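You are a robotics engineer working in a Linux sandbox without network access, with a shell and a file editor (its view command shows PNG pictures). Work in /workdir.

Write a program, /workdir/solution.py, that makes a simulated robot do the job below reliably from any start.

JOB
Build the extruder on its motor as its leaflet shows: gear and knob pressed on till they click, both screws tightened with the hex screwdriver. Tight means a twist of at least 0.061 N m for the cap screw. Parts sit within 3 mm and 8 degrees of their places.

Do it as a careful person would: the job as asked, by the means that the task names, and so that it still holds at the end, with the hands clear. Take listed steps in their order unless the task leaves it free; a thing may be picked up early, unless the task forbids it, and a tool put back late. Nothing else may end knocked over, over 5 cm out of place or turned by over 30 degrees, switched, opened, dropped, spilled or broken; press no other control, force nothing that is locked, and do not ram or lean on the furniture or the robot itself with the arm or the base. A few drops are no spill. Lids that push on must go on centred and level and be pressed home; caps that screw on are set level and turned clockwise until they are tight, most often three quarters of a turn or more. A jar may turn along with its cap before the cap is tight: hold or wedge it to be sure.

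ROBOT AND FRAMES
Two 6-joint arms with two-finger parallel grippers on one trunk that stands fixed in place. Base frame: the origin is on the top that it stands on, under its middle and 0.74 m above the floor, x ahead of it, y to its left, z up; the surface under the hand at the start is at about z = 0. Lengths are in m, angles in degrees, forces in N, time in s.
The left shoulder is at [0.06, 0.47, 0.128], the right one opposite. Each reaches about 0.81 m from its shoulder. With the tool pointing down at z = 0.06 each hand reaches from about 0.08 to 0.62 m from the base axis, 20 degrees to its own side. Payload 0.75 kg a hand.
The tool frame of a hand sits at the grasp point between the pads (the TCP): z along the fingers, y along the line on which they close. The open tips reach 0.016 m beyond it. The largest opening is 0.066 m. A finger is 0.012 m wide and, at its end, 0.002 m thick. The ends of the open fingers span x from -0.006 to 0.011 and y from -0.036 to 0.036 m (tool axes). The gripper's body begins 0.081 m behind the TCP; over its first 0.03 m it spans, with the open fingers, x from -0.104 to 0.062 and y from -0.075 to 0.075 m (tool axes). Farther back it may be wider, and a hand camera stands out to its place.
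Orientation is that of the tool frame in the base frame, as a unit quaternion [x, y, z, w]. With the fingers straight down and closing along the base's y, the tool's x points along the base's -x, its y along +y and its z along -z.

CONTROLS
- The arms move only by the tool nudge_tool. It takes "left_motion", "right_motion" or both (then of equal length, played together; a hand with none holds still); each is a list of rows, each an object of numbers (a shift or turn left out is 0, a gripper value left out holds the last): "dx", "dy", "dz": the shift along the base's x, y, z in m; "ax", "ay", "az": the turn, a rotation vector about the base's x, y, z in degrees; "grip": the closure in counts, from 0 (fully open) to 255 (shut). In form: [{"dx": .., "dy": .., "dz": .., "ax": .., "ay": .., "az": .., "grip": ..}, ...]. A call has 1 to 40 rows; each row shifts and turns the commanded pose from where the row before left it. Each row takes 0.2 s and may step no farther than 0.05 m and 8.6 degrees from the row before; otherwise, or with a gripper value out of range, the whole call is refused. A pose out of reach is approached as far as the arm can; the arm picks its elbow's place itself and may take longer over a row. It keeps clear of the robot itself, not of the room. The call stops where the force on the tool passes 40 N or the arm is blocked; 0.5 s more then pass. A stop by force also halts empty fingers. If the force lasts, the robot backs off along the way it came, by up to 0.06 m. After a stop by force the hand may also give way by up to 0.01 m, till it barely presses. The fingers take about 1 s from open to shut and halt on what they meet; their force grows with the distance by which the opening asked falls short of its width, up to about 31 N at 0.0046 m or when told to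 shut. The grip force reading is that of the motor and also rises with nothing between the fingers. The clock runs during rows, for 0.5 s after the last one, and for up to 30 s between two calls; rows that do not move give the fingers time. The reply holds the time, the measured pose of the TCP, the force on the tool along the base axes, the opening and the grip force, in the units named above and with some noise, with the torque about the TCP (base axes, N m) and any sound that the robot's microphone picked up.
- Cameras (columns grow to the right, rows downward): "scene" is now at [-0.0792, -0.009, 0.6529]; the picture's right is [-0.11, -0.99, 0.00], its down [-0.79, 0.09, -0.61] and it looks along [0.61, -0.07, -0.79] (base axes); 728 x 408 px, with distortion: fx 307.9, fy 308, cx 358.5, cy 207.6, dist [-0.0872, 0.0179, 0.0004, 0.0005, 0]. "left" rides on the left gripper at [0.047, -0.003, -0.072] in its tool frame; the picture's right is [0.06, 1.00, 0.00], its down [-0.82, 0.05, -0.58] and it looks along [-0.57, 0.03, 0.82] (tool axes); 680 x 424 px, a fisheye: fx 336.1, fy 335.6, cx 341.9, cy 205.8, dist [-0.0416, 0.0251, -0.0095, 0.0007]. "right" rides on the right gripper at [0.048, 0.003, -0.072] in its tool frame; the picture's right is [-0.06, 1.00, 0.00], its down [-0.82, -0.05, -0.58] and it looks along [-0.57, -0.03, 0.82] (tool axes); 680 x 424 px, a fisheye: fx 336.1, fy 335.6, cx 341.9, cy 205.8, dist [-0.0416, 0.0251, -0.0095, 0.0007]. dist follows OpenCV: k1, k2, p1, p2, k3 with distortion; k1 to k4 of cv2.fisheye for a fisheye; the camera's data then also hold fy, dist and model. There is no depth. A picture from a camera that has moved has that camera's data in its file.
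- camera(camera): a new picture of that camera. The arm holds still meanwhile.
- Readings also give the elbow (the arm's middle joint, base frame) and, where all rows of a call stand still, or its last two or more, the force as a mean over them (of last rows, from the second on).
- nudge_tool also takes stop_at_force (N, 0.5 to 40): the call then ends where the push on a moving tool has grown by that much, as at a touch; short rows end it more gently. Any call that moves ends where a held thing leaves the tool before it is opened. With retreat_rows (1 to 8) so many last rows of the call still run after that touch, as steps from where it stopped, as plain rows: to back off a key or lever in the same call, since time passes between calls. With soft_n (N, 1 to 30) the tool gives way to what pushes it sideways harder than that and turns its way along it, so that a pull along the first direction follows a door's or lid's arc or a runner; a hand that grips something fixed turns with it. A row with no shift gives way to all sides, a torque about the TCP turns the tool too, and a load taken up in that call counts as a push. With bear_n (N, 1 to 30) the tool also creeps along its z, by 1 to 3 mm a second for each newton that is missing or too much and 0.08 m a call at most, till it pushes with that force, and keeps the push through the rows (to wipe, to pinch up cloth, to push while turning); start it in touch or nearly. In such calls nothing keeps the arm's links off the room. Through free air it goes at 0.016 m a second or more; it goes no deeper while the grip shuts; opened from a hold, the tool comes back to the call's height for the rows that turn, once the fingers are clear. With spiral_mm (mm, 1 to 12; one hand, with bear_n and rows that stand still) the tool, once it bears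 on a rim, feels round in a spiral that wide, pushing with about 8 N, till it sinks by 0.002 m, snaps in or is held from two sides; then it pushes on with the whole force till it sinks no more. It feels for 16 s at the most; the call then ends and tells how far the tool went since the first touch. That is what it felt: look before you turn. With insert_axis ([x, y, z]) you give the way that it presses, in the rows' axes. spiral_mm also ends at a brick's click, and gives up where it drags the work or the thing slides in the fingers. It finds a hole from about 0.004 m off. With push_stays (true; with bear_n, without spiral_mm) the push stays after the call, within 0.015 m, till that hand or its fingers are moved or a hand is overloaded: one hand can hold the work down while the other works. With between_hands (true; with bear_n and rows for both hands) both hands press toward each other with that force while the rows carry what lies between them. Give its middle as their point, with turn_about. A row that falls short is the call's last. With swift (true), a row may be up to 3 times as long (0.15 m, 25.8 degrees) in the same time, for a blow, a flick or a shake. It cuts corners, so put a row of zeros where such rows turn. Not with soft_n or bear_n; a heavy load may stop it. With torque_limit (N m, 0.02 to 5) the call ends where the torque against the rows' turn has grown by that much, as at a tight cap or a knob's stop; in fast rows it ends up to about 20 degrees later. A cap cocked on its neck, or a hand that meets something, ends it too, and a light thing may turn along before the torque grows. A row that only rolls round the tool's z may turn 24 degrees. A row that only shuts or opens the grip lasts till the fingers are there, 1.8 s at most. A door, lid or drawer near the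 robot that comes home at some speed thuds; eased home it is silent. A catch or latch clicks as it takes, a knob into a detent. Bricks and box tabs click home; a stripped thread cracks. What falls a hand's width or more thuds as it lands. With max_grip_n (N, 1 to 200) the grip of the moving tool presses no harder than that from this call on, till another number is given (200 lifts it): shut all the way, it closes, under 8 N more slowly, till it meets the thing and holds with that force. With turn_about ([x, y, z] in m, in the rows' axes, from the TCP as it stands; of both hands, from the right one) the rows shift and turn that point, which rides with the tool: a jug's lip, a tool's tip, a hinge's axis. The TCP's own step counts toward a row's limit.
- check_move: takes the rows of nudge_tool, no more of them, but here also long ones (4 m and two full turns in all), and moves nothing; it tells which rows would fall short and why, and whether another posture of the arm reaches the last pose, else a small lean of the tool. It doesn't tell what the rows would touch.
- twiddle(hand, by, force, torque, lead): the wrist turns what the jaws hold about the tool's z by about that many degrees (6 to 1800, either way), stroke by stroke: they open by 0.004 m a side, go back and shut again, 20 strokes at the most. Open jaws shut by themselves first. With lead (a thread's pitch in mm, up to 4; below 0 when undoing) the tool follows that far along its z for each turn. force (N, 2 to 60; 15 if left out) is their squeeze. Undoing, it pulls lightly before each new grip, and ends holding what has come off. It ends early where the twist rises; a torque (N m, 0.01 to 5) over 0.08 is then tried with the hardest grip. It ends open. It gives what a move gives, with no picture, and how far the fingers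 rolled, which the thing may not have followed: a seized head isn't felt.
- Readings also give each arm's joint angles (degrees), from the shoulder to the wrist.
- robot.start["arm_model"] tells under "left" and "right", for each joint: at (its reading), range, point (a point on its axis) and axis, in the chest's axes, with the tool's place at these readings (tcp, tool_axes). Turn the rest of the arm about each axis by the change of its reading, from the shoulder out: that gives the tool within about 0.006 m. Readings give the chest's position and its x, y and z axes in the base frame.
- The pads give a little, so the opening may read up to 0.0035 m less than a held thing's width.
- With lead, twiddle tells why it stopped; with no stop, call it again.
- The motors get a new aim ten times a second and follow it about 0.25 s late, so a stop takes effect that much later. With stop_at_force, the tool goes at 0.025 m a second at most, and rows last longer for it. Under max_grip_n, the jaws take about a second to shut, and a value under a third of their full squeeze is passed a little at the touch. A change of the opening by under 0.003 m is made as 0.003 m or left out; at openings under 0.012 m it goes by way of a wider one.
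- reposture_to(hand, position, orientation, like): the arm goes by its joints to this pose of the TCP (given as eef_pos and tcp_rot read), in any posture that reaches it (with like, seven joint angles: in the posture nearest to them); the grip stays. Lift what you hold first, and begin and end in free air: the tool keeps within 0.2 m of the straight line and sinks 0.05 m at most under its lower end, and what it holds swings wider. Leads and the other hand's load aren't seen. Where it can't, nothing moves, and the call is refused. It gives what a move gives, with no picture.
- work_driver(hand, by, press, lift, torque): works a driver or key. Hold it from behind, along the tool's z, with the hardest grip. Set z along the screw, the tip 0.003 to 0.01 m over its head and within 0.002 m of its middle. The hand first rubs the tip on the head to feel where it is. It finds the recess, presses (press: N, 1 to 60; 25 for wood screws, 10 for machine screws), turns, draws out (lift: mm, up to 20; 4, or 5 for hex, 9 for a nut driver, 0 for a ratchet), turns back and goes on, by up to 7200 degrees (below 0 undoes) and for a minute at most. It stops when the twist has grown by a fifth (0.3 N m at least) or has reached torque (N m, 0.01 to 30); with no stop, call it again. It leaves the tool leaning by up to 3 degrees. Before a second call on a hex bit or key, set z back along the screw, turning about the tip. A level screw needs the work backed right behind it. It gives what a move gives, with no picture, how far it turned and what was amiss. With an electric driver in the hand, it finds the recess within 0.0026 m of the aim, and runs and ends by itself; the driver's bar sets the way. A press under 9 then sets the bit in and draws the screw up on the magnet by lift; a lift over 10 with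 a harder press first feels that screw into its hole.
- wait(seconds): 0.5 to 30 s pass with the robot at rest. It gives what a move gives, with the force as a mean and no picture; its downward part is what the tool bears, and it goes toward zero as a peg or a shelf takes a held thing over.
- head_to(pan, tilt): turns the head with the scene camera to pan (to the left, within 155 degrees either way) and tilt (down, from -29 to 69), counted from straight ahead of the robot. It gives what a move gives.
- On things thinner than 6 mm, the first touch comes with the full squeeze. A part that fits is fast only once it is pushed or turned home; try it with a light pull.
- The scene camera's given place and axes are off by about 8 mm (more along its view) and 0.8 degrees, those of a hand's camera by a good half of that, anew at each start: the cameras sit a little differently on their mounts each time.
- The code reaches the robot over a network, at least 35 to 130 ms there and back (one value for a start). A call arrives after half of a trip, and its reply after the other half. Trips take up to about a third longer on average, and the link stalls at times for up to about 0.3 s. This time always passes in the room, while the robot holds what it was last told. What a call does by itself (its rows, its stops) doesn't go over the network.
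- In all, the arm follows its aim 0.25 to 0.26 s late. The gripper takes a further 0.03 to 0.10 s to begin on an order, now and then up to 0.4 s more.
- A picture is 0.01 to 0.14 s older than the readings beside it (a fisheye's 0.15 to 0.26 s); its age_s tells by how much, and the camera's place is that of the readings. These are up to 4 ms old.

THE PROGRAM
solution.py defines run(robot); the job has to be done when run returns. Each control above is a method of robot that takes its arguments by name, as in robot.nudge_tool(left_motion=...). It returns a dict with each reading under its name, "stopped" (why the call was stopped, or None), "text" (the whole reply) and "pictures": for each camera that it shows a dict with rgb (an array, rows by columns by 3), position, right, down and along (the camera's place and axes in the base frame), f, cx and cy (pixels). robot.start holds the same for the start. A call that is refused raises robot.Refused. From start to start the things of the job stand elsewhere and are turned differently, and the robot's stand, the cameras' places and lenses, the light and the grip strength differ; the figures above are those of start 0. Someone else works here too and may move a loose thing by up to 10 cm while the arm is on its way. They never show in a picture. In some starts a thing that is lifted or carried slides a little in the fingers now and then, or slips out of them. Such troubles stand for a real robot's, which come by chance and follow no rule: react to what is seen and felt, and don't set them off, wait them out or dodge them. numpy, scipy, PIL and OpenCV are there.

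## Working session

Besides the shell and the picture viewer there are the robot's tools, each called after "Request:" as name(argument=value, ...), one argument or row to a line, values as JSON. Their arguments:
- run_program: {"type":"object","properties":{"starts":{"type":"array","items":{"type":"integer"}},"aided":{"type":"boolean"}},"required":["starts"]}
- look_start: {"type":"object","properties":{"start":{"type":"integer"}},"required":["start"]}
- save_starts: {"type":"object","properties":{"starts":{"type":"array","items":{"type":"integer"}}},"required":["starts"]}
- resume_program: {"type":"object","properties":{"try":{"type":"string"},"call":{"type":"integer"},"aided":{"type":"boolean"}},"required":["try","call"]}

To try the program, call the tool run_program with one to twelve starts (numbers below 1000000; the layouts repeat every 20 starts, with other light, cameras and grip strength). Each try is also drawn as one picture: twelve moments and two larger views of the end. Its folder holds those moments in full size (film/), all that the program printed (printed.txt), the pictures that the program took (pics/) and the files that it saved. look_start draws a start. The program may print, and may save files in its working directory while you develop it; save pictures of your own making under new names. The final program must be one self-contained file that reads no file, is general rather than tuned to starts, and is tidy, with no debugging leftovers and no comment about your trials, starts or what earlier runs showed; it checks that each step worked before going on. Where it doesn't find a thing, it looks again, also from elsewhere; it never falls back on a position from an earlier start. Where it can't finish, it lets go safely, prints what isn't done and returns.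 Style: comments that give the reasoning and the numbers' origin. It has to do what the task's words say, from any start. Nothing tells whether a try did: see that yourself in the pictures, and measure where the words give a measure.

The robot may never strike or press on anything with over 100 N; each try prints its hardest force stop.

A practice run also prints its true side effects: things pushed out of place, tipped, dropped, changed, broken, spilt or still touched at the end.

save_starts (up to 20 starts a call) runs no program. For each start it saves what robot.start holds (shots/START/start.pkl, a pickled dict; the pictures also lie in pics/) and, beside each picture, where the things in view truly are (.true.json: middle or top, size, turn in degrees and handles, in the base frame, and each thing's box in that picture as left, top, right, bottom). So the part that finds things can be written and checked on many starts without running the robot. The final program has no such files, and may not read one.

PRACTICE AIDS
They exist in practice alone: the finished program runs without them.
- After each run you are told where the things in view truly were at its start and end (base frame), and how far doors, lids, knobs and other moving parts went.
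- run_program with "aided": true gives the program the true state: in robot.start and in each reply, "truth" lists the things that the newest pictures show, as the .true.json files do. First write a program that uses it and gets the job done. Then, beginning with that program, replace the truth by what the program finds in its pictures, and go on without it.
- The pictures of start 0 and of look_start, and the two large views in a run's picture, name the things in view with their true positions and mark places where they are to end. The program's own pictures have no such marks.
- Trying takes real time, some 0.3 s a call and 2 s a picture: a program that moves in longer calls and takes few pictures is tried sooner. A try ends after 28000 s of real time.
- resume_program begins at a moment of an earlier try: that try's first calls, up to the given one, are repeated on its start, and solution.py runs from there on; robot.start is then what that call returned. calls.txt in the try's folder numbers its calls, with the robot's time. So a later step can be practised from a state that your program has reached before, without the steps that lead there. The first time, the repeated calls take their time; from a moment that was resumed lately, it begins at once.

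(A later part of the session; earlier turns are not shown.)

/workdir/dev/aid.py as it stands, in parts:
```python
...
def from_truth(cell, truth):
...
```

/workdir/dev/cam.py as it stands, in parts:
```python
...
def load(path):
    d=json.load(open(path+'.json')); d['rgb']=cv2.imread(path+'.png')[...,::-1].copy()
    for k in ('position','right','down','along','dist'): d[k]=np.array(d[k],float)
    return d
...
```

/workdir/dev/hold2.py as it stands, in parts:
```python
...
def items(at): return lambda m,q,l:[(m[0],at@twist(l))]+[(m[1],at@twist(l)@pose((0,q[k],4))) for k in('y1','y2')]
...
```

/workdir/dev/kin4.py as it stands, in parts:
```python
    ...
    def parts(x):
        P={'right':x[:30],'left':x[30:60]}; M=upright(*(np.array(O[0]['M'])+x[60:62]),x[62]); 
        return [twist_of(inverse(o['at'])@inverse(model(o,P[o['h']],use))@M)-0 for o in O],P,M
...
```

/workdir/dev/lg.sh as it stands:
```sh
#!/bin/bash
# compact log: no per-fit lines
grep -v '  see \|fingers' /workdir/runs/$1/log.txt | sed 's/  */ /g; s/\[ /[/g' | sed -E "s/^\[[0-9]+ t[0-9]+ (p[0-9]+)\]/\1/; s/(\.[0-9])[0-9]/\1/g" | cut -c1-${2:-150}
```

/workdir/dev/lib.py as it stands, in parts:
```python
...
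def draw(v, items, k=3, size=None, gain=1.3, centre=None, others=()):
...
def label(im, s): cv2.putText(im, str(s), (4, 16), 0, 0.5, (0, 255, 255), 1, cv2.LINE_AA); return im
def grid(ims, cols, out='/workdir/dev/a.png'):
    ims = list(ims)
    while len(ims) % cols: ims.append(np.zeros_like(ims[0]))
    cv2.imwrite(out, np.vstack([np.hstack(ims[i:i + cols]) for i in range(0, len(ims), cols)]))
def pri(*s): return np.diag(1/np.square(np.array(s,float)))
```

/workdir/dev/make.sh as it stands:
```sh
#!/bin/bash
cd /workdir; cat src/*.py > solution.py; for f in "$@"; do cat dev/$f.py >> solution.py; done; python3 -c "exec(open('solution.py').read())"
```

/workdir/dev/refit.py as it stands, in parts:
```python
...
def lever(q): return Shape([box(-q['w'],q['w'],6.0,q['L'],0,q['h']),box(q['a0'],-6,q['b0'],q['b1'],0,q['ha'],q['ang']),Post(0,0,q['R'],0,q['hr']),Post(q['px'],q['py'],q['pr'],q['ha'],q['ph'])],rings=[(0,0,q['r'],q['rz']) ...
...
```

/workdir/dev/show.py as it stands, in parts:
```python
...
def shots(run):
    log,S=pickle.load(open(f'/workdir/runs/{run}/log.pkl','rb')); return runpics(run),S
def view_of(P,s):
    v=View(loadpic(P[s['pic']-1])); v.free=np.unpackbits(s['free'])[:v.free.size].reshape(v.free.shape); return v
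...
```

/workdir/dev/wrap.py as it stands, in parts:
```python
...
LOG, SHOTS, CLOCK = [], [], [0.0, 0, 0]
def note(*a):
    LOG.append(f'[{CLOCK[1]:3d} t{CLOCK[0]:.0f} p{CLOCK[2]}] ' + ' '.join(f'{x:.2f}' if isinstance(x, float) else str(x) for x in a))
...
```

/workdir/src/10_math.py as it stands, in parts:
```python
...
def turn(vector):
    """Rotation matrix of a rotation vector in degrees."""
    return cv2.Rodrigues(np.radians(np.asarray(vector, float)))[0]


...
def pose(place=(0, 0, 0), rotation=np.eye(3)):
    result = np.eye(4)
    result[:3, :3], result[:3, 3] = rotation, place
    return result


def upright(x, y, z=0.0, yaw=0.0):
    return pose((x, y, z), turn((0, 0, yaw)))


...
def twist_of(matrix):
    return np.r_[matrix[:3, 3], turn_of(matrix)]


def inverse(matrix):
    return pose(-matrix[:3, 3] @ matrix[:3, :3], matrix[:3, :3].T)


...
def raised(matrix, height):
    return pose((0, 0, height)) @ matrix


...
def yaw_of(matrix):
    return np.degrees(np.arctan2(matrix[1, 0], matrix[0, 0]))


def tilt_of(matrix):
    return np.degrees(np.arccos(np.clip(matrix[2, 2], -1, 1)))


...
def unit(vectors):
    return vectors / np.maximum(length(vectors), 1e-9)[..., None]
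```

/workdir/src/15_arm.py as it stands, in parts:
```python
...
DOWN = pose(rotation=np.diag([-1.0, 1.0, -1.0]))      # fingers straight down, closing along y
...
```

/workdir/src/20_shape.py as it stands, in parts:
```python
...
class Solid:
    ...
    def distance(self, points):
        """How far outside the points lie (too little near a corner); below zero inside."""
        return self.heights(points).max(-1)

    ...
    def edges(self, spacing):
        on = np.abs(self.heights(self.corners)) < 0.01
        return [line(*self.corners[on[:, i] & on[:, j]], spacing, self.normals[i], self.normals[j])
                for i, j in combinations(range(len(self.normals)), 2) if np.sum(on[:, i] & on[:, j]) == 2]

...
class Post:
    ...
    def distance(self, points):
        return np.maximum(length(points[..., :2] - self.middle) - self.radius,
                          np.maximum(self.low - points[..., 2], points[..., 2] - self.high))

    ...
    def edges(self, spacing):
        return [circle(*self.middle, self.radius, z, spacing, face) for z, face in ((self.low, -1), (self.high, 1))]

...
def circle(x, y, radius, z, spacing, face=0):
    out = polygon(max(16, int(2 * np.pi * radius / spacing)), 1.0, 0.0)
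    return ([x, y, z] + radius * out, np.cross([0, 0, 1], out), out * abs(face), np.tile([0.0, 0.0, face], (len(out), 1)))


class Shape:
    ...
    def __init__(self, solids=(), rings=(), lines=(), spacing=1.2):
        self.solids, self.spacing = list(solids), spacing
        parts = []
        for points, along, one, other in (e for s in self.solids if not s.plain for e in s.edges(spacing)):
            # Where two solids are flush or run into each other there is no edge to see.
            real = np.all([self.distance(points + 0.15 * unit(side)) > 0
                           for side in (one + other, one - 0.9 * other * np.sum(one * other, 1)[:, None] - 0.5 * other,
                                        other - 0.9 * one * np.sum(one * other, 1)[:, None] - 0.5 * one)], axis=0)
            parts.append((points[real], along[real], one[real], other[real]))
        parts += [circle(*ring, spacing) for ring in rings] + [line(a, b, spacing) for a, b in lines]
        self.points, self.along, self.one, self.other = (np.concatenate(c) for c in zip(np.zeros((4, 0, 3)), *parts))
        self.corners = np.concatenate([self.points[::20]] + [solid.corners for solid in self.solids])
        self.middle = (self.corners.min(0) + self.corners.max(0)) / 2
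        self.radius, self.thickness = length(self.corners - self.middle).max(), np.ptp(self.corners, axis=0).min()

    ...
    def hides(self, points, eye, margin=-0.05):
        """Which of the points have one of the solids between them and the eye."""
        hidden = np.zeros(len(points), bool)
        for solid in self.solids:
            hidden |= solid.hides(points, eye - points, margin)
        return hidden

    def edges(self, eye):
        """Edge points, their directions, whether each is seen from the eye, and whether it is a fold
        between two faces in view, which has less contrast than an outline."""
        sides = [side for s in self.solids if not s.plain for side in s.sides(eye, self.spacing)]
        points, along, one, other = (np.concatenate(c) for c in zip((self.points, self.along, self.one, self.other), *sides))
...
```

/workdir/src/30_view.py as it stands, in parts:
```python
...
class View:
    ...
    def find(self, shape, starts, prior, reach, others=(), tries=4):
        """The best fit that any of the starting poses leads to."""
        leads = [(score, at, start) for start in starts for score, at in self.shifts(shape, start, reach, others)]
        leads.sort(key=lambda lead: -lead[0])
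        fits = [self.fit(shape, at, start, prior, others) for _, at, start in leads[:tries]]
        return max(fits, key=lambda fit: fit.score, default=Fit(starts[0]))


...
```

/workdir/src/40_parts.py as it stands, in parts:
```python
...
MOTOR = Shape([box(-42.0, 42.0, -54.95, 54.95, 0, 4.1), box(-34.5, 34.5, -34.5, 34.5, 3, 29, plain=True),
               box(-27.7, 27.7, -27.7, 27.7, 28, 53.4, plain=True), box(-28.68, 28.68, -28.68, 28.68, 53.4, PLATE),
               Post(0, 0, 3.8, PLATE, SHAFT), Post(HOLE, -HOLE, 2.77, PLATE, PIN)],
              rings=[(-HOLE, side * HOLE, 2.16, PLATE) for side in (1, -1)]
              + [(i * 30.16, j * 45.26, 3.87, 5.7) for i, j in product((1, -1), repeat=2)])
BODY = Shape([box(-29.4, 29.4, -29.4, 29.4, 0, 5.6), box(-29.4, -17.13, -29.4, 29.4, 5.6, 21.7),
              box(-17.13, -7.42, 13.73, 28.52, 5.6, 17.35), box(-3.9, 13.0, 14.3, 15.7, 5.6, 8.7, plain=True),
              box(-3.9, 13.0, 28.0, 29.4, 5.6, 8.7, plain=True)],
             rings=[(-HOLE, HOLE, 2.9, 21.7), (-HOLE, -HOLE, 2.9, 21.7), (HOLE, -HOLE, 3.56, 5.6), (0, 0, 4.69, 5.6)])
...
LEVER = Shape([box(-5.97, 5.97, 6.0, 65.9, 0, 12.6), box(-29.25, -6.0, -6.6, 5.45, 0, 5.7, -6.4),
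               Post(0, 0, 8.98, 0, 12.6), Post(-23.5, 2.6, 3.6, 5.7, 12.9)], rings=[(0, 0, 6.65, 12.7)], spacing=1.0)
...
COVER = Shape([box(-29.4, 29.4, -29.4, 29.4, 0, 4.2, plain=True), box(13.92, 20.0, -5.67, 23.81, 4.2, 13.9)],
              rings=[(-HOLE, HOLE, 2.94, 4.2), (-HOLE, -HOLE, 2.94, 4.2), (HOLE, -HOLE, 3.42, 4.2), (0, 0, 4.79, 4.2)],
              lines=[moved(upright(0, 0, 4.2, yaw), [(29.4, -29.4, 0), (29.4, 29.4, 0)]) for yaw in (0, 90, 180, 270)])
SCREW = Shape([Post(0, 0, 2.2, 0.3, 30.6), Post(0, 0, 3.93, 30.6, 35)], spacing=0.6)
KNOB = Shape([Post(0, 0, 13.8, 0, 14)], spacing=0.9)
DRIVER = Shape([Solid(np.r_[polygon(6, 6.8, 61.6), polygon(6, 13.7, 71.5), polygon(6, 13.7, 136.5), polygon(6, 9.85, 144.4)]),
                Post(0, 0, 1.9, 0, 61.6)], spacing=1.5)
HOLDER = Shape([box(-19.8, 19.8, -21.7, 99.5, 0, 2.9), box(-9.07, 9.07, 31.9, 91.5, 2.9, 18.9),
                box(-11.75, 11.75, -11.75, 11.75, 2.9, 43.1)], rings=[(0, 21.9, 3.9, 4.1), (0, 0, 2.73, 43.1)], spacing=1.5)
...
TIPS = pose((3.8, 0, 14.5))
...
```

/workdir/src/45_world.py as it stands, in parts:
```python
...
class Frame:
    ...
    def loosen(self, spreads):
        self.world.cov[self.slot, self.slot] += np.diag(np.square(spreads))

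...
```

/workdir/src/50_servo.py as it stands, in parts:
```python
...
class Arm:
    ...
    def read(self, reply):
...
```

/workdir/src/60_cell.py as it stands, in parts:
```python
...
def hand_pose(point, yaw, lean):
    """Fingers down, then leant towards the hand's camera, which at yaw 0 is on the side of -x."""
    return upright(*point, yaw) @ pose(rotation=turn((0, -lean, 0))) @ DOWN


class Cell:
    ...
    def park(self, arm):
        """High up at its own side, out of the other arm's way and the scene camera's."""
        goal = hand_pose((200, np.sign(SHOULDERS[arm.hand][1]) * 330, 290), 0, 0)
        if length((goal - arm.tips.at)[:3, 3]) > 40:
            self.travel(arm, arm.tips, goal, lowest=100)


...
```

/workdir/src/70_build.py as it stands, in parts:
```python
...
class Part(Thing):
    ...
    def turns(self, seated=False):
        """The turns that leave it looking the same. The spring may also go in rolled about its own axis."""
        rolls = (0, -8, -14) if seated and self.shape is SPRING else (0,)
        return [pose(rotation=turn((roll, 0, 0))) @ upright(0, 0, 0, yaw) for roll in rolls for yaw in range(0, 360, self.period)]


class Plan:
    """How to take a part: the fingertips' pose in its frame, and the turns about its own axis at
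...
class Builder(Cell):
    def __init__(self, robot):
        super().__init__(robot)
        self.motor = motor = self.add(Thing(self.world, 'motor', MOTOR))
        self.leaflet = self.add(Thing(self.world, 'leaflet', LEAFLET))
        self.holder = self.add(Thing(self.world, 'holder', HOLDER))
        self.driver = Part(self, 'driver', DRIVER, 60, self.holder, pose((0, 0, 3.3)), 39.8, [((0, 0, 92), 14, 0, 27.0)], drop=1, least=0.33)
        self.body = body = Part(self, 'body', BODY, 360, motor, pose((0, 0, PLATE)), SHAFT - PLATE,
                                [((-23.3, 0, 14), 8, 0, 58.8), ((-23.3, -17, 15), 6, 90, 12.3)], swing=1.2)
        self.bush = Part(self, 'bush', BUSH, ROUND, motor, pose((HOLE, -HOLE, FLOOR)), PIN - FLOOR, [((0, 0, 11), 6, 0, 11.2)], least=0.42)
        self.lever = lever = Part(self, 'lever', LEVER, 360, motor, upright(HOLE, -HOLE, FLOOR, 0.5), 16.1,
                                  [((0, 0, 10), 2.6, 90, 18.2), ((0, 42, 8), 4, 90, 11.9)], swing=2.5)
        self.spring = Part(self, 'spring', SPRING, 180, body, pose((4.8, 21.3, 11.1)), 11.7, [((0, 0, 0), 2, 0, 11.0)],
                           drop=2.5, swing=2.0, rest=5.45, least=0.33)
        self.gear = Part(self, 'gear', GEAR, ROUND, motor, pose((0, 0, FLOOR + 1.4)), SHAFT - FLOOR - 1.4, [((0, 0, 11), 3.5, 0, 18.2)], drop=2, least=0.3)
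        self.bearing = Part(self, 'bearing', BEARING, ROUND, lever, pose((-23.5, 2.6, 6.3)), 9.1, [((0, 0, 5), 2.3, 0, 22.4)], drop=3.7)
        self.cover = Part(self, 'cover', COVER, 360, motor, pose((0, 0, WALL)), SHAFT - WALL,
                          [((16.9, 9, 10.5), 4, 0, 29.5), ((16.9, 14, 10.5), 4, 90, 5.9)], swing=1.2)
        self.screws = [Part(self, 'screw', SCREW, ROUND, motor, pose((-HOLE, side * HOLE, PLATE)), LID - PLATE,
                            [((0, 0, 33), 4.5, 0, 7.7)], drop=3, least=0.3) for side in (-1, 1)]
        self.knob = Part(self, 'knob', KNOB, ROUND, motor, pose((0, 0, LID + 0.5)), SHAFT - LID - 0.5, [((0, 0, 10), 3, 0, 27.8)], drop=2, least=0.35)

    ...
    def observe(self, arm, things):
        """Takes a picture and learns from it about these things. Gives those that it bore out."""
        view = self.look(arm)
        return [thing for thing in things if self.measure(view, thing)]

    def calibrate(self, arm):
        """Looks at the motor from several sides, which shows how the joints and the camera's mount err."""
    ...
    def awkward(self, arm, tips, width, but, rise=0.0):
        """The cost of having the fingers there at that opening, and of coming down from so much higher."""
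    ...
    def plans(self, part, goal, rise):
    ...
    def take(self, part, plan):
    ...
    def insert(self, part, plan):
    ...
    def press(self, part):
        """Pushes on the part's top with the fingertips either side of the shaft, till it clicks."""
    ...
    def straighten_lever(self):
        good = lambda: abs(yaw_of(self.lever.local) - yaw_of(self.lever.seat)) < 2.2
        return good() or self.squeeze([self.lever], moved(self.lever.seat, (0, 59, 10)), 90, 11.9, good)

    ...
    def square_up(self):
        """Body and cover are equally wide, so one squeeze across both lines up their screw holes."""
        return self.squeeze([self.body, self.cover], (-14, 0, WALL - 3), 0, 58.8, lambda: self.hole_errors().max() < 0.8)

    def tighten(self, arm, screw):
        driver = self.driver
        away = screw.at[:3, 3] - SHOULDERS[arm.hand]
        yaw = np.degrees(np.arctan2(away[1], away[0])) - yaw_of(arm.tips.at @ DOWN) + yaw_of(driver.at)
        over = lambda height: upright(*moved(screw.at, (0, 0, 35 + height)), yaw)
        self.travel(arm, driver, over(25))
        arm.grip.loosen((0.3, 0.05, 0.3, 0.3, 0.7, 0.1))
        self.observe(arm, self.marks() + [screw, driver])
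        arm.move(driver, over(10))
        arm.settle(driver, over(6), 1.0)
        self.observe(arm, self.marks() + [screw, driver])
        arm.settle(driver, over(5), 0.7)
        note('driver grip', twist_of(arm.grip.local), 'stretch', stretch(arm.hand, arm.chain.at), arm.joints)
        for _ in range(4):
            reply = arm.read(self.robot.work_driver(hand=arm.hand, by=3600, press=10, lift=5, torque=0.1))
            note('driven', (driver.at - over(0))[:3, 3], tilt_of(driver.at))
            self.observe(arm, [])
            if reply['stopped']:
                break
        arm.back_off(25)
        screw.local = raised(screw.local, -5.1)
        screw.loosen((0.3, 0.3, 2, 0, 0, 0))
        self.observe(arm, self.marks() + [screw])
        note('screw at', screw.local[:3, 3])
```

View /workdir/dev/a.png

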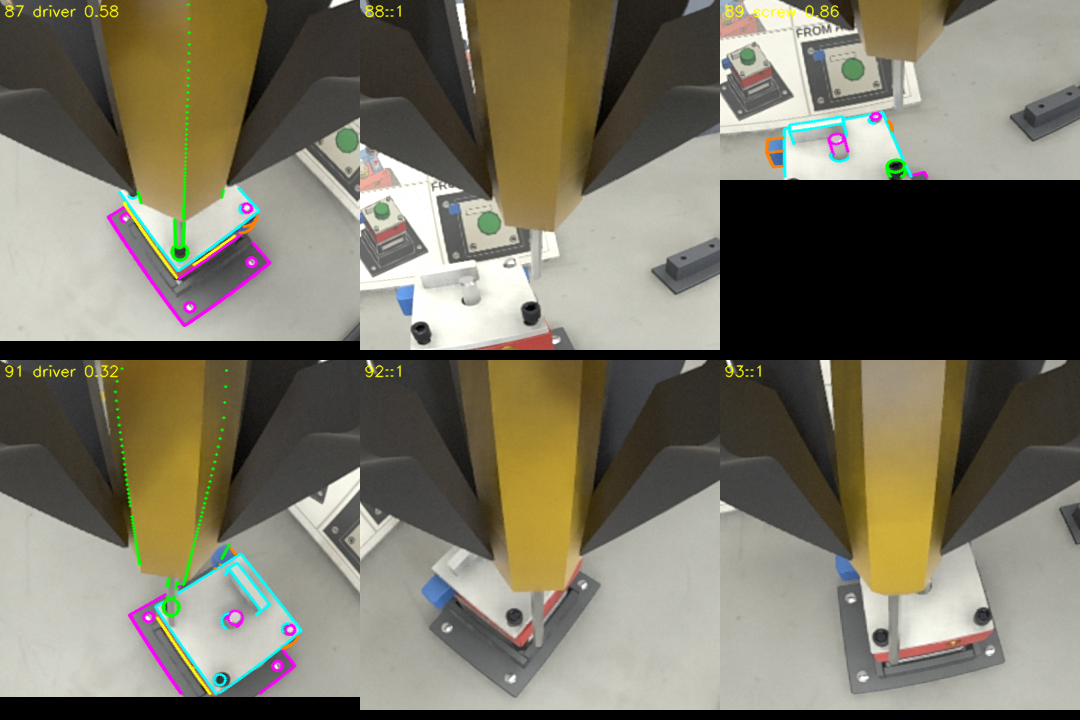

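```bash
cd /workdir; cat >> dev/wrap.py <<'E'
CHECKS = {}
def checkpoint(cell, name):
    fr = cell.world.frames; ix = lambda f: None if f is None else fr.index(f)
    skip = ('world', 'parent', 'slot', 'shape', 'base', 'seat', 'entry', 'holds', 'drop', 'least', 'play', 'period', 'name', 'hand', 'rest', 'rests', 'colour', 'looks')
    CHECKS[name] = pickle.dumps(dict(call=CLOCK[1], cov=cell.world.cov, frames=[(ix(f.parent), {k: v for k, v in f.__dict__.items() if k not in skip}) for f in fr],
        arms=[({k: getattr(a, k) for k in ('joints', 'width', 'force', 'command', 'lead', 'way', 'moves')}, ix(a.load)) for a in cell.arms],
        extra={k: v for k, v in cell.__dict__.items() if isinstance(v, (np.ndarray, float, int))},
        start={k: v if k != 'pictures' else {c: dict(p, rgb=np.zeros((8, 8, 3), np.uint8)) for c, p in v.items()} for k, v in cell.robot.start.items() if k != 'truth'}))
    note('CHECKPOINT', name)
def restore(robot):
    import base64, zlib
    st = pickle.loads(zlib.decompress(base64.b64decode(STATE))); robot.start = st['start']; CLOCK[1] = st['call']
    cell = Builder(robot); fr = cell.world.frames; cell.world.cov = st['cov']; cell.__dict__.update(st['extra'])
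    for f, (p, d) in zip(fr, st['frames']): f.parent = None if p is None else fr[p]; f.__dict__.update(d)
    for a, (d, l) in zip(cell.arms, st['arms']): a.__dict__.update(d); a.load = None if l is None else fr[l]
    return cell
STATE = None
def finish(robot):
    open('log.txt', 'w').write('\n'.join(LOG) + '\n'); pickle.dump((robot.log, SHOTS), open('log.pkl', 'wb')); pickle.dump(CHECKS, open('checks.pkl', 'wb'))
E
cat > dev/res.py <<'E'
import pickle,sys,base64,zlib
C=pickle.load(open(f'/workdir/runs/{sys.argv[1]}/checks.pkl','rb'))
if len(sys.argv)<3: print({k:pickle.loads(v)['call'] for k,v in C.items()})
else:
    open('/workdir/dev/state.py','w').write(f"STATE = {base64.b64encode(zlib.compress(C[sys.argv[2]]))!r}\n"); print('call',pickle.loads(C[sys.argv[2]])['call'])
E
cat > dev/exp6.py <<'E'
def go(robot):
    if STATE: cell = restore(robot)
    else:
        cell = Builder(robot); from_truth(cell, robot.start['truth'])
        for arm in cell.arms: cell.park(arm)
        for arm in cell.arms[::-1]:
            cell.calibrate(arm); cell.park(arm)
    def do(part):
        plan = min(cell.plans(part, raised(part.base.at @ part.seat, part.drop), part.entry + 15), key=lambda p: p.cost)
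        note('PLAN', part.name, plan.arm.hand, plan.cost, 'lean', tilt_of(plan.hold @ DOWN), yaw_of(plan.take), yaw_of(plan.put))
        if plan.cost == np.inf or not cell.take(part, plan) or not cell.insert(part, plan): raise RuntimeError('failed ' + part.name)
    if not STATE:
        for part in (cell.body, cell.bush, cell.lever, cell.spring, cell.gear, cell.bearing, cell.cover):
            if cell.lever.seated: cell.straighten_lever()
            do(part)
            if part is cell.gear: cell.press(part)
        cell.square_up()
        for part in cell.screws: do(part)
        checkpoint(cell, 'screws')
    arm = cell.arms[0]; d = cell.driver
    d.loosen((.5, .5, 0, 1, 1, 0))
    point, depth, yaw, width = d.holds[0]; hold = hand_pose(point, yaw, 0) @ pose((TIPS[0, 3], 0, depth))
    t = min(d.turns(), key=lambda t: cell.awkward(arm, d.at @ t @ hold, 36, [d], 100))
    plan = Plan(0, arm, hold, width, t, upright(0, 0, 0, yaw_of(d.local @ t)))
    if not cell.take(d, plan): raise RuntimeError('driver')
    for screw in cell.screws: cell.tighten(arm, screw)
    cell.insert(d, plan)
    checkpoint(cell, 'tight')
    do(cell.knob); cell.press(cell.knob)
    for arm in cell.arms: cell.park(arm)
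E
python3 - <<'E'
p='/workdir/src/70_build.py'; s=open(p).read()
s=s.replace("[((0, 0, 92), 14, 0, 27.0)], drop=1, least=0.33)","[((0, 0, 92), 14, 90, 24.2)], drop=1, least=0.33)")
s=s.replace("""            self.observe(arm, [])
            if reply['stopped']:""","""            note('on axis', (inverse(arm.chain.at) @ driver.at)[:3, 2:].T, arm.width)
            self.observe(arm, [])
            if reply['stopped']:""")
s=s.replace("        for _ in range(4):\n            reply = arm.read(self.robot.work","        note('on axis', (inverse(arm.chain.at) @ driver.at)[:3, 2:].T, arm.width)\n        checkpoint(self, f'over{self.screws.index(screw)}')\n        for _ in range(4):\n            reply = arm.read(self.robot.work")
open(p,'w').write(s)
E
cd dev; python3 show.py 016_start14 79:driver:1; tail -4 ../runs/016_start5/log.txt | cut -c1-150; python3 - <<'E'
from show import *
P,S=shots('016_start5'); s=[s for s in S if s['name']=='knob'][-1]; a=cv2.imread('a.png')
v=view_of(P,s); cv2.imwrite('a.png',np.hstack([a,draw(v,[(KNOB,s['fit'])],k=3,size=120)]))
E
```

```text
[662 t1145 p97]    see driver 0.06 125 [-5.92  6.46 -0.04 -3.85 -3.52 -0.02]
[662 t1145 p97] placed driver False [0. 0. 0. 0. 0. 0.]
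[662 t1145 p97] PLAN knob right 0.22 lean 0.00 60.00 15.00
[666 t1153 p98]    see knob 0.35 159 [-0.87  0.46 -0.01  0.01  0.01 -0.  ]
```

View /workdir/dev/a.png

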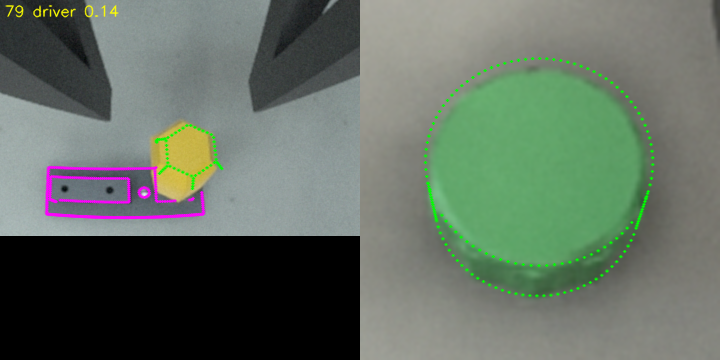

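```bash
cd /workdir; python3 - <<'E'
p='/workdir/src/20_shape.py'; s=open(p).read()
a=s.index("        for points, along, one, other in (e for s in"); b=s.index("        parts += [circle(*ring")
s=s[:a]+'''        for solid in self.solids:
            for edge in solid.edges(spacing) * (not solid.plain):
                # Where two solids are flush or run into each other there is no edge to see.
                points, _, one, other = edge
                beside = points + 0.15 * unit(np.array([one + other, one - 0.5 * other, other - 0.5 * one]))
                real = np.all([np.ones(beside.shape[:2])] + [s.distance(beside) > 0 for s in self.solids if s is not solid], (0, 1))
                parts.append([column[real] for column in edge])
'''+s[b:]
open(p,'w').write(s)
E
cd dev; cat refit.py | head -40; grep -h -o '"name": "feed knob"[^}]*' ../shots/0/pics/000_right.true.json | head -1; cat > t1.py <<'E'
from show import *
ims=[]
for run in ('014_start0','016_start14','015_start14','016_start5'):
    P,S=shots(run)
    for s in [s for s in S if s['name']=='driver'][1:2]:
        v=view_of(P,s); hold=s['all']['holder']
        starts=[hold@pose((0,0,3.3),turn((0,-1,0))@turn((0,0,y))) for y in range(0,60,5)]
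        f=v.find(DRIVER,starts,pri(1,1,.7,2,2,30),30,tries=8)
        print(run,s['pic'],round(s['score'],2),round(f.score,2),twist_of(inverse(hold)@f.at))
        ims.append(label(draw(v,[(DRIVER,f.at)],k=2,size=150),s['pic']))
grid(ims,4)
print([len(s.points) for s in (MOTOR,BODY,LEVER,COVER,HOLDER,SCREW)])
E
python3 t1.py
```

```text
from show import *
from bundle import bundle
h=23.52
def motor(q): return Shape([box(-q['bx'],q['bx'],-q['by'],q['by'],0,q['zb']),box(-34.5,34.5,-34.5,34.5,3,29,plain=True),box(-27.7,27.7,-27.7,27.7,28,q['zu'],plain=True),box(-q['t'],q['t'],-q['t'],q['t'],q['zu'],60.2),
      Post(0,0,q['rS'],60.2,q['zS']),Post(h,-h,q['rP'],60.2,q['zP'])],
      rings=[(-h,s*h,2.16,60.2) for s in (1,-1)]+[(i*q['sx'],j*q['sy'],q['rs'],q['zs']) for i in (1,-1) for j in (1,-1)])
def body(q): return Shape([box(-29.4,29.4,-29.4,29.4,0,q['f']),box(-29.4,q['w'],-29.4,29.4,q['f'],21.7),box(q['w'],q['sx'],q['s0'],q['s1'],q['f'],q['sz']),box(-3.9,13.0,14.3,15.7,q['f'],8.6,plain=True),box(-3.9,13.0,28.0,29.4,q['f'],8.6,plain=True)],
      rings=[(-h,h,q['r1'],21.7),(-h,-h,q['r1'],21.7),(h,-h,q['r2'],q['f']),(0,0,q['r3'],q['f'])])
def lever(q): return Shape([box(-q['w'],q['w'],6.0,q['L'],0,q['h']),box(q['a0'],-6,q['b0'],q['b1'],0,q['ha'],q['ang']),Post(0,0,q['R'],0,q['hr']),Post(q['px'],q['py'],q['pr'],q['ha'],q['ph'])],rings=[(0,0,q['r'],q['rz'])],spacing=1.0)
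def bush(q): return Shape([Post(0,0,q['R'],q['z0'],q['z1'])],rings=[(0,0,q['r'],q['z'])],spacing=.7)
def gear(q): return Shape([Post(0,0,q['R'],q['z0'],14)],rings=[(0,0,q['r'],q['z'])],spacing=.7)
def bearing(q): return Shape([Post(0,0,q['R'],q['z0'],q['z1'])],rings=[(0,0,q['r1'],q['z']),(0,0,q['r2'],q['z']),(0,0,q['r3'],q['z3'])],spacing=.9)
def spring(q): return Shape([Roller(q['R'],-q['L'],q['L'])],spacing=.7)
def screw(q): return Shape([Post(0,0,q['r'],q['z0'],q['z1']),Post(0,0,q['R'],q['z1'],q['z2'])],spacing=.6)
def cover(q): return Shape([box(-29.4,29.4,-29.4,29.4,0,4.2,plain=True),box(q['x0'],q['x1'],q['y0'],q['y1'],4.2,q['z'])],rings=[(-h,h,q['r1'],4.2),(-h,-h,q['r1'],4.2),(h,-h,q['r2'],4.2),(0,0,q['r3'],4.2)],
      lines=[moved(upright(0,0,4.2,yaw),[(q['e'],-29.4,0),(q['e'],29.4,0)]) for yaw in (0,90,180,270)])
J=dict(motor=(motor,dict(bx=41.93,by=54.92,zb=4.2,t=28.62,zu=53.4,rS=3.87,zS=97.7,rP=2.85,zP=88.2,sx=30.14,sy=45.17,rs=3.8,zs=5.8),-1.0),
 body=(body,dict(f=5.6,w=-17.11,sx=-7.33,s0=13.6,s1=28.55,sz=17.2,r1=2.83,r2=3.52,r3=4.57),0),
 lever=(lever,dict(w=5.85,L=66,h=12.6,a0=-29.16,b0=-6.56,b1=5.05,ha=5.5,ang=-7.63,R=8.81,hr=12.7,px=-23.42,py=3.02,pr=3.6,ph=13.2,r=6.52,rz=12.6),0),
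 bush=(bush,dict(R=5.5,z0=0.3,z1=15.2,r=3.3,z=15),0),gear=(gear,dict(R=8.6,z0=0.2,r=4.6,z=14),0),
 bearing=(bearing,dict(R=11.2,z0=0.2,z1=6.8,r1=9.4,r2=6,r3=4.3,z=7,z3=6.6),0),spring=(spring,dict(R=5.4,L=11.4),0),
 screw=(screw,dict(r=2.1,z0=0.1,z1=30.8,R=3.85,z2=35),0),
 cover=(cover,dict(x0=14.06,x1=19.79,y0=-5.88,y1=23.81,z=14,r1=2.8,r2=3.37,r3=4.73,e=29.4),0))
if __name__=='__main__':
  runs=sys.argv[1].split(',')
  for name in sys.argv[2:]:
    build,q,dz=J[name]; V=[];sig=[]
    for run in runs:
        P,S=shots(run)
        for s in S:
            if s['name']!=name or s['score']<0.35: continue
            table=abs((s['camera']@s['fit'])[2,3])<8
            if name=='motor' and s['pic']>8: continue
            if name!='motor' and not(table or name in s['held']): continue
            V.append((view_of(P,s),(lambda at:lambda m,q,l:[(m,at@twist(l))])(s['fit']@pose((0,0,dz)))))
            sig.append((1,1,.25,.2,.2,1) if table and name!='motor' else (1.5,1.5,1.0,.7,.7,1))
    k=max(1,len(V)//12); V,sig=V[::k],sig[::k]
    print(name,len(V)); q,L=bundle(build,q,V,[np.zeros(6)]*len(V),sig,{k:.7 for k in q},spreads=(2,1.5,1,1,1))
"name": "feed knob", "centre": [0.307, -0.401, 0.007], "size": [0.028, 0.028, 0.014], "yaw": 174.0, "tilt": 0, "foot_top_z": [0.0, 0.014], "box": [161, 70, 187, 96]
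014_start0 80 0.51 0.59 [-0.59 -0.14  4.84  0.87 -1.64 -0.23]
016_start14 79 0.14 0.41 [-1.22 -0.07  3.65  0.99 -0.89  0.15]
015_start14 84 0.21 0.44 [-0.8  -0.11  3.74  0.78 -1.39  0.94]
016_start5 83 0.57 0.56 [-0.76 -0.1   4.9   0.17 -1.9  59.1 ]
[1199, 615, 538, 360, 766, 105]
```

View /workdir/dev/a.png

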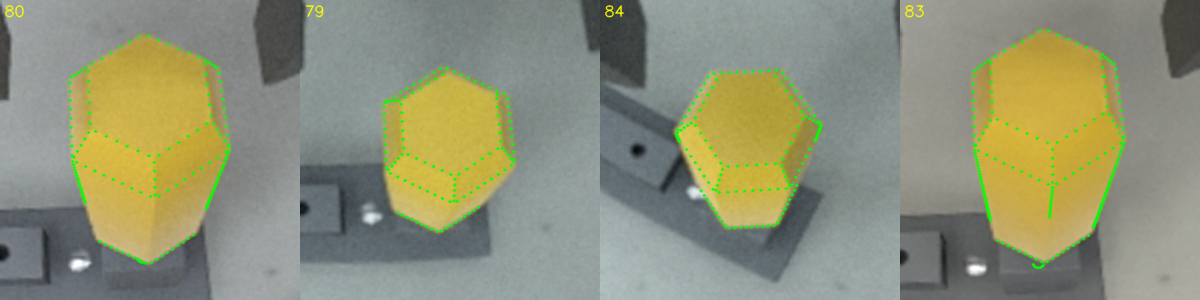

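```bash
cd /workdir; sed -i 's/KNOB = Shape(\[Post(0, 0, 13.8, 0, 14)\]/KNOB = Shape([Post(0, 0, 13.2, 0, 13.4)]/' src/40_parts.py; sed -i 's/27.8)\], drop=2, least=0.35/27.8)], drop=2, least=0.25/' src/70_build.py; dev/make.sh wrap aid exp6
```

```text
(no output)
```

Request:
run_program(
  starts=[14,5],
  aided=true,
)

```text
start 14: the program crashed; ended at 826 s after 528 calls; force stops 0; side effects: ex cover is still touched; picture: runs/017_start14/film.png
truly, at the start (base frame, m): extruder body middle [0.111, -0.047, 0.011], turned 175.0 degrees; pivot bush middle [0.168, -0.043, 0.008], turned -167.0 degrees; tension lever middle [0.366, 0.018, 0.007], turned -56.0 degrees; idler bearing middle [0.399, -0.238, 0.004], turned 71.0 degrees; extruder cover middle [0.3, 0.117, 0.007], turned -80.0 degrees; pressure spring middle [0.416, -0.114, 0.005], turned 3.0 degrees; cap screw middle [0.345, -0.3, 0.022], turned 90.0 degrees; cap screw middle [0.345, -0.334, 0.022], turned 90.0 degrees; drive gear middle [0.271, -0.252, 0.007], turned 74.0 degrees; feed knob middle [0.112, -0.281, 0.007], turned -35.0 degrees; hex screwdriver middle [0.343, -0.381, 0.076], turned -90.0 degrees; spent cartridge middle [0.292, 0.235, 0.028], turned -78.0 degrees; extruder leaflet middle [0.567, -0.076, 0.133], turned -90.0 degrees; spring rest middle [0.245, -0.37, 0.003], turned -90.0 degrees; fan hood middle [0.39, 0.33, 0.02], turned -96.0 degrees; new cartridge middle [0.261, 0.333, 0.028], turned -155.0 degrees
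truly, at the end (base frame, m): extruder body middle [0.289, -0.131, 0.071], turned -90.0 degrees; tension lever middle [0.303, -0.126, 0.073], turned -90.0 degrees; idler bearing middle [0.29, -0.152, 0.076], turned 151.0 degrees; extruder cover middle [0.29, -0.132, 0.113], turned -90.0 degrees; pressure spring middle [0.294, -0.109, 0.071], turned -90.0 degrees; cap screw middle [0.345, -0.3, 0.022], turned 90.0 degrees; cap screw middle [0.345, -0.334, 0.022], turned 90.0 degrees; drive gear middle [0.29, -0.13, 0.074], turned 30.0 degrees; feed knob middle [0.112, -0.281, 0.007], turned -35.0 degrees; hex screwdriver middle [0.343, -0.381, 0.076], turned -90.0 degrees; extruder leaflet middle [0.567, -0.076, 0.133], turned -90.0 degrees; spring rest middle [0.245, -0.37, 0.003], turned -90.0 degrees; spent cartridge middle [0.292, 0.235, 0.028], turned -78.0 degrees
Traceback (most recent call last):
  File "solution.py", line 1320, in run
    try: go(robot)
         ~~^^^^^^^
  File "solution.py", line 1336, in go
    do(part)
    ~~^^^^^^
  File "solution.py", line 1332, in do
    if plan.cost == np.inf or not cell.take(part, plan) or not cell.insert(part, plan): raise RuntimeError('failed ' + part.name)
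                                                                                        ^^^^^^^^^^^^^^^^^^^^^^^^^^^^^^^^^^^^^^^^^
RuntimeError: failed cover

start 5: the program ran to its end; ended at 1318 s after 803 calls; force stops 0; side effects: none; picture: runs/017_start5/film.png
truly, at the start (base frame, m): extruder body middle [0.414, -0.122, 0.011], turned -161.0 degrees; pivot bush middle [0.336, 0.194, 0.008], turned 156.0 degrees; tension lever middle [0.207, 0.241, 0.007], turned 134.0 degrees; idler bearing middle [0.378, 0.144, 0.004], turned 22.0 degrees; extruder cover middle [0.35, 0.065, 0.007], turned -163.0 degrees; pressure spring middle [0.246, -0.211, 0.005], turned 21.0 degrees; cap screw middle [0.395, -0.2, 0.022], turned 90.0 degrees; cap screw middle [0.395, -0.234, 0.022], turned 90.0 degrees; drive gear middle [0.525, -0.276, 0.007], turned -105.0 degrees; feed knob middle [0.144, -0.06, 0.007], turned -67.0 degrees; hex screwdriver middle [0.393, -0.281, 0.076], turned -90.0 degrees; extruder leaflet middle [0.569, 0.098, 0.133], turned -90.0 degrees; spring rest middle [0.295, -0.27, 0.003], turned -90.0 degrees; spent cartridge middle [0.342, 0.335, 0.028], turned -78.0 degrees; new cartridge middle [0.311, 0.433, 0.028], turned -155.0 degrees; fan hood middle [0.44, 0.43, 0.02], turned -96.0 degrees
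truly, at the end (base frame, m): extruder body middle [0.34, -0.03, 0.071], turned -91.0 degrees; tension lever middle [0.354, -0.025, 0.073], turned -91.0 degrees; idler bearing middle [0.341, -0.051, 0.076], turned 13.0 degrees; extruder cover middle [0.34, -0.031, 0.089], turned -90.0 degrees; cap screw middle [0.317, -0.062, 0.073], turned 87.0 degrees; cap screw middle [0.316, -0.016, 0.088], turned 48.0 degrees; feed knob middle [0.34, -0.03, 0.097], turned -134.0 degrees; hex screwdriver middle [0.395, -0.278, 0.076], turned -91.0 degrees; spent cartridge middle [0.342, 0.335, 0.028], turned -78.0 degrees; new cartridge middle [0.311, 0.433, 0.028], turned -155.0 degrees; spring rest middle [0.295, -0.27, 0.003], turned -90.0 degrees; fan hood middle [0.44, 0.43, 0.02], turned -96.0 degrees; filter tub middle [0.33, 0.59, 0.033], turned -90.0 degrees
```

```bash
cd /workdir; grep -n -A100 'took driver' runs/017_start5/log.txt | grep -v 'see \(motor\|body\|lever\|cover\|holder\)' | sed 's/  */ /g; s/^[0-9]*.\[//' | cut -c1-200 | head -64; echo; dev/lg.sh 017_start14 100 | grep -A14 'PLAN cover'
```

```text
627 t1010 p87] took driver [ 0.21 0.93 0.53 -0.47 -0.13 -0.06] width 23.30
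630 t1013 p88] see driver 0.57 229 [ 1.32 -0.79 1.1 -0.76 -1.03 0.77]
630 t1013 p88] held [-0.34 0. -0.15 1. -0.49 -0.38] 23.30
633 t1018 p89] see screw 0.47 71 [ 0.46 -0.25 -0.01 0.09 0.07 0.01]
633 t1018 p89] see driver 0.61 228 [-0.02 -0.35 0.9 -0.12 -0.1 -0.03]
636 t1024 p89] settled 2 [-0.67 -0.22 -0.85]
638 t1025 p90] see screw 0.46 61 [ 0.03 0.17 0.01 -0.06 0.02 -0.01]
638 t1025 p90] see driver 0.61 230 [-0.13 -0.13 0.8 0.03 0.01 -0.1 ]
643 t1035 p90] settled 5 [-0.29 0.32 -0.95]
643 t1035 p90] driver grip [-0.34 0.02 -0.31 1.11 -0.48 -0.3 ] stretch 548.67 [57.28 25.27 61.62 2.23 93.55 1.97]
643 t1035 p90] on axis [[ 0. 0.02 -1. ]
379- [-1.25 -1.29 92.12]] 23.30
643 t1035 p90] CHECKPOINT over0
644 t1057 p90] ! work_driver the bit has slid off the head | turned: 0.0 / stopped: the bit has slid off the head
644 t1057 p90] driven [-13.11 -11.65 -27.97] 18.74
644 t1057 p90] on axis [[ 0. 0.02 -1. ]
384- [-1.18 -1.29 92.2 ]] 23.30
649 t1061 p92] see screw 0.31 15 [ 0. 0.04 0.04 -0.01 0. -0. ]
649 t1061 p92] screw at [-25.62 -30.06 54.43]
652 t1064 p93] see screw 0.38 49 [-0.35 0.19 0.11 -0.07 -0.11 0. ]
652 t1064 p93] see driver 0.50 229 [-0.4 0.57 0.86 0.38 0.21 0.01]
655 t1070 p93] settled 2 [ 0.23 -0.22 -0.38]
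657 t1071 p94] see screw 0.45 48 [ 0.04 0.02 0.1 -0.01 0.02 -0. ]
657 t1071 p94] see driver 0.50 229 [-0.14 -0.22 0.64 -0.08 -0. 0.01]
662 t1082 p94] settled 5 [ 0.39 -0.41 0.11]
662 t1082 p94] driver grip [-0.44 0.07 -0.48 0.73 -0.62 -0.32] stretch 592.54 [ 60.43 40.24 35.59 1.56 104.86 3.59]
662 t1082 p94] on axis [[ 0.01 0.01 -1. ]
409- [-1.38 -0.68 92.07]] 23.30
662 t1082 p94] CHECKPOINT over1
663 t1103 p94] ! work_driver the bit has slid off the head | turned: 0.0 / stopped: the bit has slid off the head
663 t1103 p94] driven [ 16.59 22.88 -14.09] 30.03
663 t1103 p94] on axis [[ 0.01 0.01 -1. ]
414- [-1.45 -0.71 92.04]] 23.30
668 t1107 p96] see screw 0.00 0 [ 1.71 -0.92 -5.83 0.15 0.27 0. ]
668 t1107 p96] screw at [-24.1 23.76 55.17]
671 t1113 p97] see driver 0.29 244 [-3.27 -1.32 -0.67 -0.77 2.06 0.09]
671 t1113 p97] see driver 0.63 265 [-12.98 -6.24 0.95 -4.36 8.97 0.3 ]
674 t1119 p97] settled 2 [0.01 0.53 0.8 ]
676 t1120 p98] see driver 0.57 265 [-0.14 -0.08 0.51 -0.01 -0.04 0.05]
676 t1120 p98] grip [ 0.37 0.15 -0.7 0.06 9.28 -0.45] doubt [0.16 0.47 1.07 0.19 0.15 0.26]
683 t1135 p98] settled 7 [-0.03 0.63 -0. ]
696 t1151 p98] lower -0.19 lag -0.38 push 0.27
696 t1151 p98] lowered [-1.32 -0.27 0.81 -0.24 0.33 -0.21]
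701 t1158 p99] see driver 0.40 282 [-0.28 0.81 1.81 -1.17 -0.02 -0.09]
701 t1158 p99] placed driver True [-0.02 0.82 0.62 -0.63 -0.01 -0. ]
701 t1158 p99] CHECKPOINT tight
701 t1158 p99] PLAN knob right 0.24 lean 0.00 60.00 15.00
705 t1166 p100] see knob 0.51 151 [-1. -0.55 0.14 -0.01 -0. 0. ]
708 t1172 p100] settled 2 [ 0.43 -0.9 -0.38]
710 t1173 p101] see knob 0.51 152 [-0.05 -0.01 0.13 0.01 -0.04 0. ]
713 t1177 p102] see knob 0.54 151 [-0.05 -0.15 -0.11 -0.01 -0.05 0. ]
714 t1178 p102] took knob [ 0.44 -0.07 0.85 -0.25 -0.01 0.29] width 26.10
717 t1181 p103] see knob 0.54 102 [ 0.09 0.07 -0.13 -0.18 -0. -0. ]
717 t1181 p103] held [-0.04 -0.06 -0.01 0.02 0.13 0. ] 26.10
720 t1186 p104] see knob 0.60 102 [ 0.02 -0.03 -0.16 -0.14 0.21 -0. ]
729 t1204 p104] settled 8 [-0.94 -0.22 0.22]
731 t1205 p105] see knob 0.56 102 [ 0.08 -0. -0.18 -0.07 0.02 -0. ]
731 t1205 p105] grip [-0.02 -0.08 0.04 0.15 0.35 0. ] doubt [0.33 0.2 0.58 0.4 0.39 0.53]
735 t1214 p105] settled 4 [-0.08 0.07 -0.73]
740 t1220 p105] lower 1.16 lag 2.66 push 4.66
740 t1220 p105] lowered [0.14 0.09 3.16 0.12 0.19 0.09]

p54 PLAN cover left 3.6 lean 24.0 0.0 0.0
p55 settled 1 [0.2 0.8 -0.3]
p57 took cover [-0.3 -1.4 0.0 -0.4 -0.5 0.0] width 4.8
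p58 held [0.1 0.0 0.0 0.0 -0.1 -0.4] 4.8
p59 settled 3 [0.0 -0.7 0.2]
p60 grip [0.1 0.0 0.2 0.0 -0.1 -0.4] doubt [0.2 0.5 0.5 0.2 0.1 0.2 ]
p60 settled 12 [-0.2 -0.7 0.2]
p60 lower 16.5 lag 6.7 push 2.7
p60 lowered [0.0 -0.1 16.5 -0.7 -0.3 -0.0]
p61 grip [0.1 0.0 0.2 0.0 -0.1 -0.4] doubt [0.2 0.5 0.5 0.3 0.2 0.2]
p61 settled 10 [-0.2 -0.2 -1.0]
p61 lower 17.2 lag 8.8 push 3.3
p61 lowered [0.4 -2.6 17.2 -0.7 -0.0 0.1]
p62 grip [0.1 0.0 0.2 0.0 -0.1 -0.4] doubt [0.2 0.5 0.5 0.3 0.2 0.2 ]
p62 settled 4 [-0. 0.1 0.7]
```

```bash
cd /workdir/dev; python3 show.py 017_start5 84:screw:2 90:screw:2 91::1 94:screw:2 95::1 104::1
```

```text
(no output)
```

View /workdir/dev/a.png

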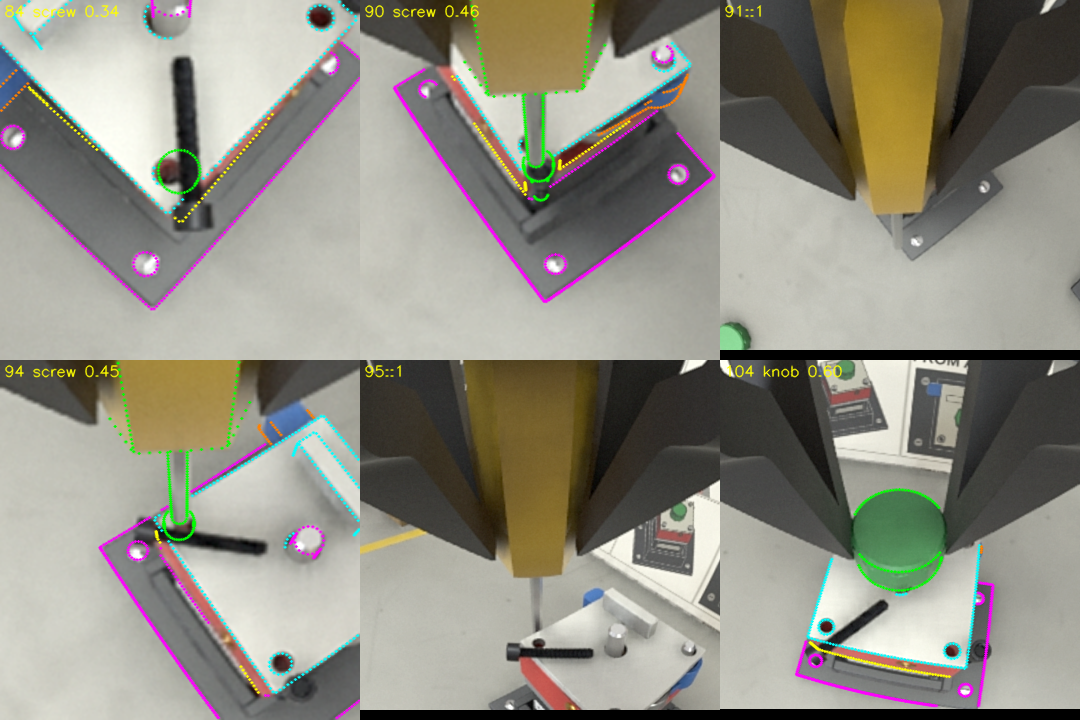

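```bash
cd /workdir; grep -A200 'PLAN screw' runs/017_start5/log.txt | grep -v 'see \(motor\|body\|lever\|cover\|holder\|driver\)' | sed 's/  */ /g; s/^\[[0-9]* t[0-9]* //' | cut -c1-120 | head -24; grep -c . runs/017_start5/log.txt; grep 'PLAN screw' runs/01[4-7]*/log.txt | cut -c1-100; cd dev; python3 show.py 017_start5 73:screw:2 74:screw:2 75:screw:2
```

```text
p62] PLAN screw right 0.20 lean 0.00 45.00 45.00
p63] see screw 0.53 96 [-0.1 0.29 0.22 -0.8 0.07 0.01]
p63] settled 4 [ 0.62 -0.47 -0.85]
p64] see screw 0.57 99 [-0.04 0.12 0.16 0.02 0.14 0. ]
p65] see screw 0.58 101 [ 0.28 -0.03 0.26 -0.04 0.09 -0. ]
p65] took screw [ 0.05 0.85 -0.74 0.02 0.1 0.18] width 7.10
p66] see screw 0.70 115 [ 0.82 -0.53 0.02 -0.67 -0.66 -0. ]
p66] held [-0.2 -0.39 -0.08 0.91 0.1 0. ] 7.10
p67] see screw 0.58 117 [ 0.13 0.13 0.2 0.06 -0.19 0. ]
p67] settled 4 [-0.37 -0.8 0.85]
p68] see screw 0.62 117 [ 0.08 -0.01 0.04 -0.16 0.04 -0. ]
p68] grip [-0.3 -0.36 -0.13 1.05 -0.24 0. ] doubt [0.33 0.16 0.62 0.23 0.52 0.53]
p68] settled 12 [ 1.34 -0.22 1.24]
p68] lower 21.69 lag 4.15 push 8.52
p68] lowered [ 3.3 -0.31 24.69 0.02 -0.85 -0.06]
p69] see screw 0.46 107 [ 1.04 1.38 0.09 4.11 -4.15 0.03]
p69] grip [ 0.18 -0.24 -0.13 1.05 -3.87 -0.03] doubt [0.62 0.17 0.65 0.24 1.15 0.54]
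p69] settled 12 [ 0.02 -0.78 0.71]
p69] lower 21.26 lag 4.25 push 4.65
p69] lowered [ 1.88 -0.15 24.26 0.26 -0.46 0.04]
p70] see screw 0.44 109 [-1.37 -2.14 -0.08 -4.76 4.68 0.01]
p70] grip [ 0.12 -0.36 -0.28 1.13 1.14 0.02] doubt [0.44 0.18 0.65 0.24 0.73 0.55]
p70] settled 2 [ 0.08 0.06 -0.42]
p70] lower 21.66 lag 2.57 push 5.16
491
runs/014_start0/log.txt:[319 t490 p62] PLAN screw right 0.23 lean 0.00 45.00 45.00
runs/014_start0/log.txt:[355 t541 p69] PLAN screw right 2.10 lean 24.00 90.00 120.00
runs/015_start14/log.txt:[388 t591 p63] PLAN screw right 0.21 lean 0.00 45.00 60.00
runs/015_start14/log.txt:[433 t656 p70] PLAN screw right 2.01 lean 24.00 90.00 60.00
runs/016_start14/log.txt:[435 t679 p64] PLAN screw right 0.20 lean 0.00 45.00 45.00
runs/016_start14/log.txt:[479 t742 p71] PLAN screw right 1.94 lean 24.00 90.00 60.00
runs/016_start5/log.txt:[470 t745 p67] PLAN screw right 0.21 lean 0.00 45.00 75.00
runs/016_start5/log.txt:[524 t828 p74] PLAN screw right 2.28 lean 24.00 90.00 -45.00
runs/017_start5/log.txt:[394 t631 p62] PLAN screw right 0.20 lean 0.00 45.00 45.00
runs/017_start5/log.txt:[492 t789 p72] PLAN screw right 2.18 lean 24.00 90.00 -45.00
```

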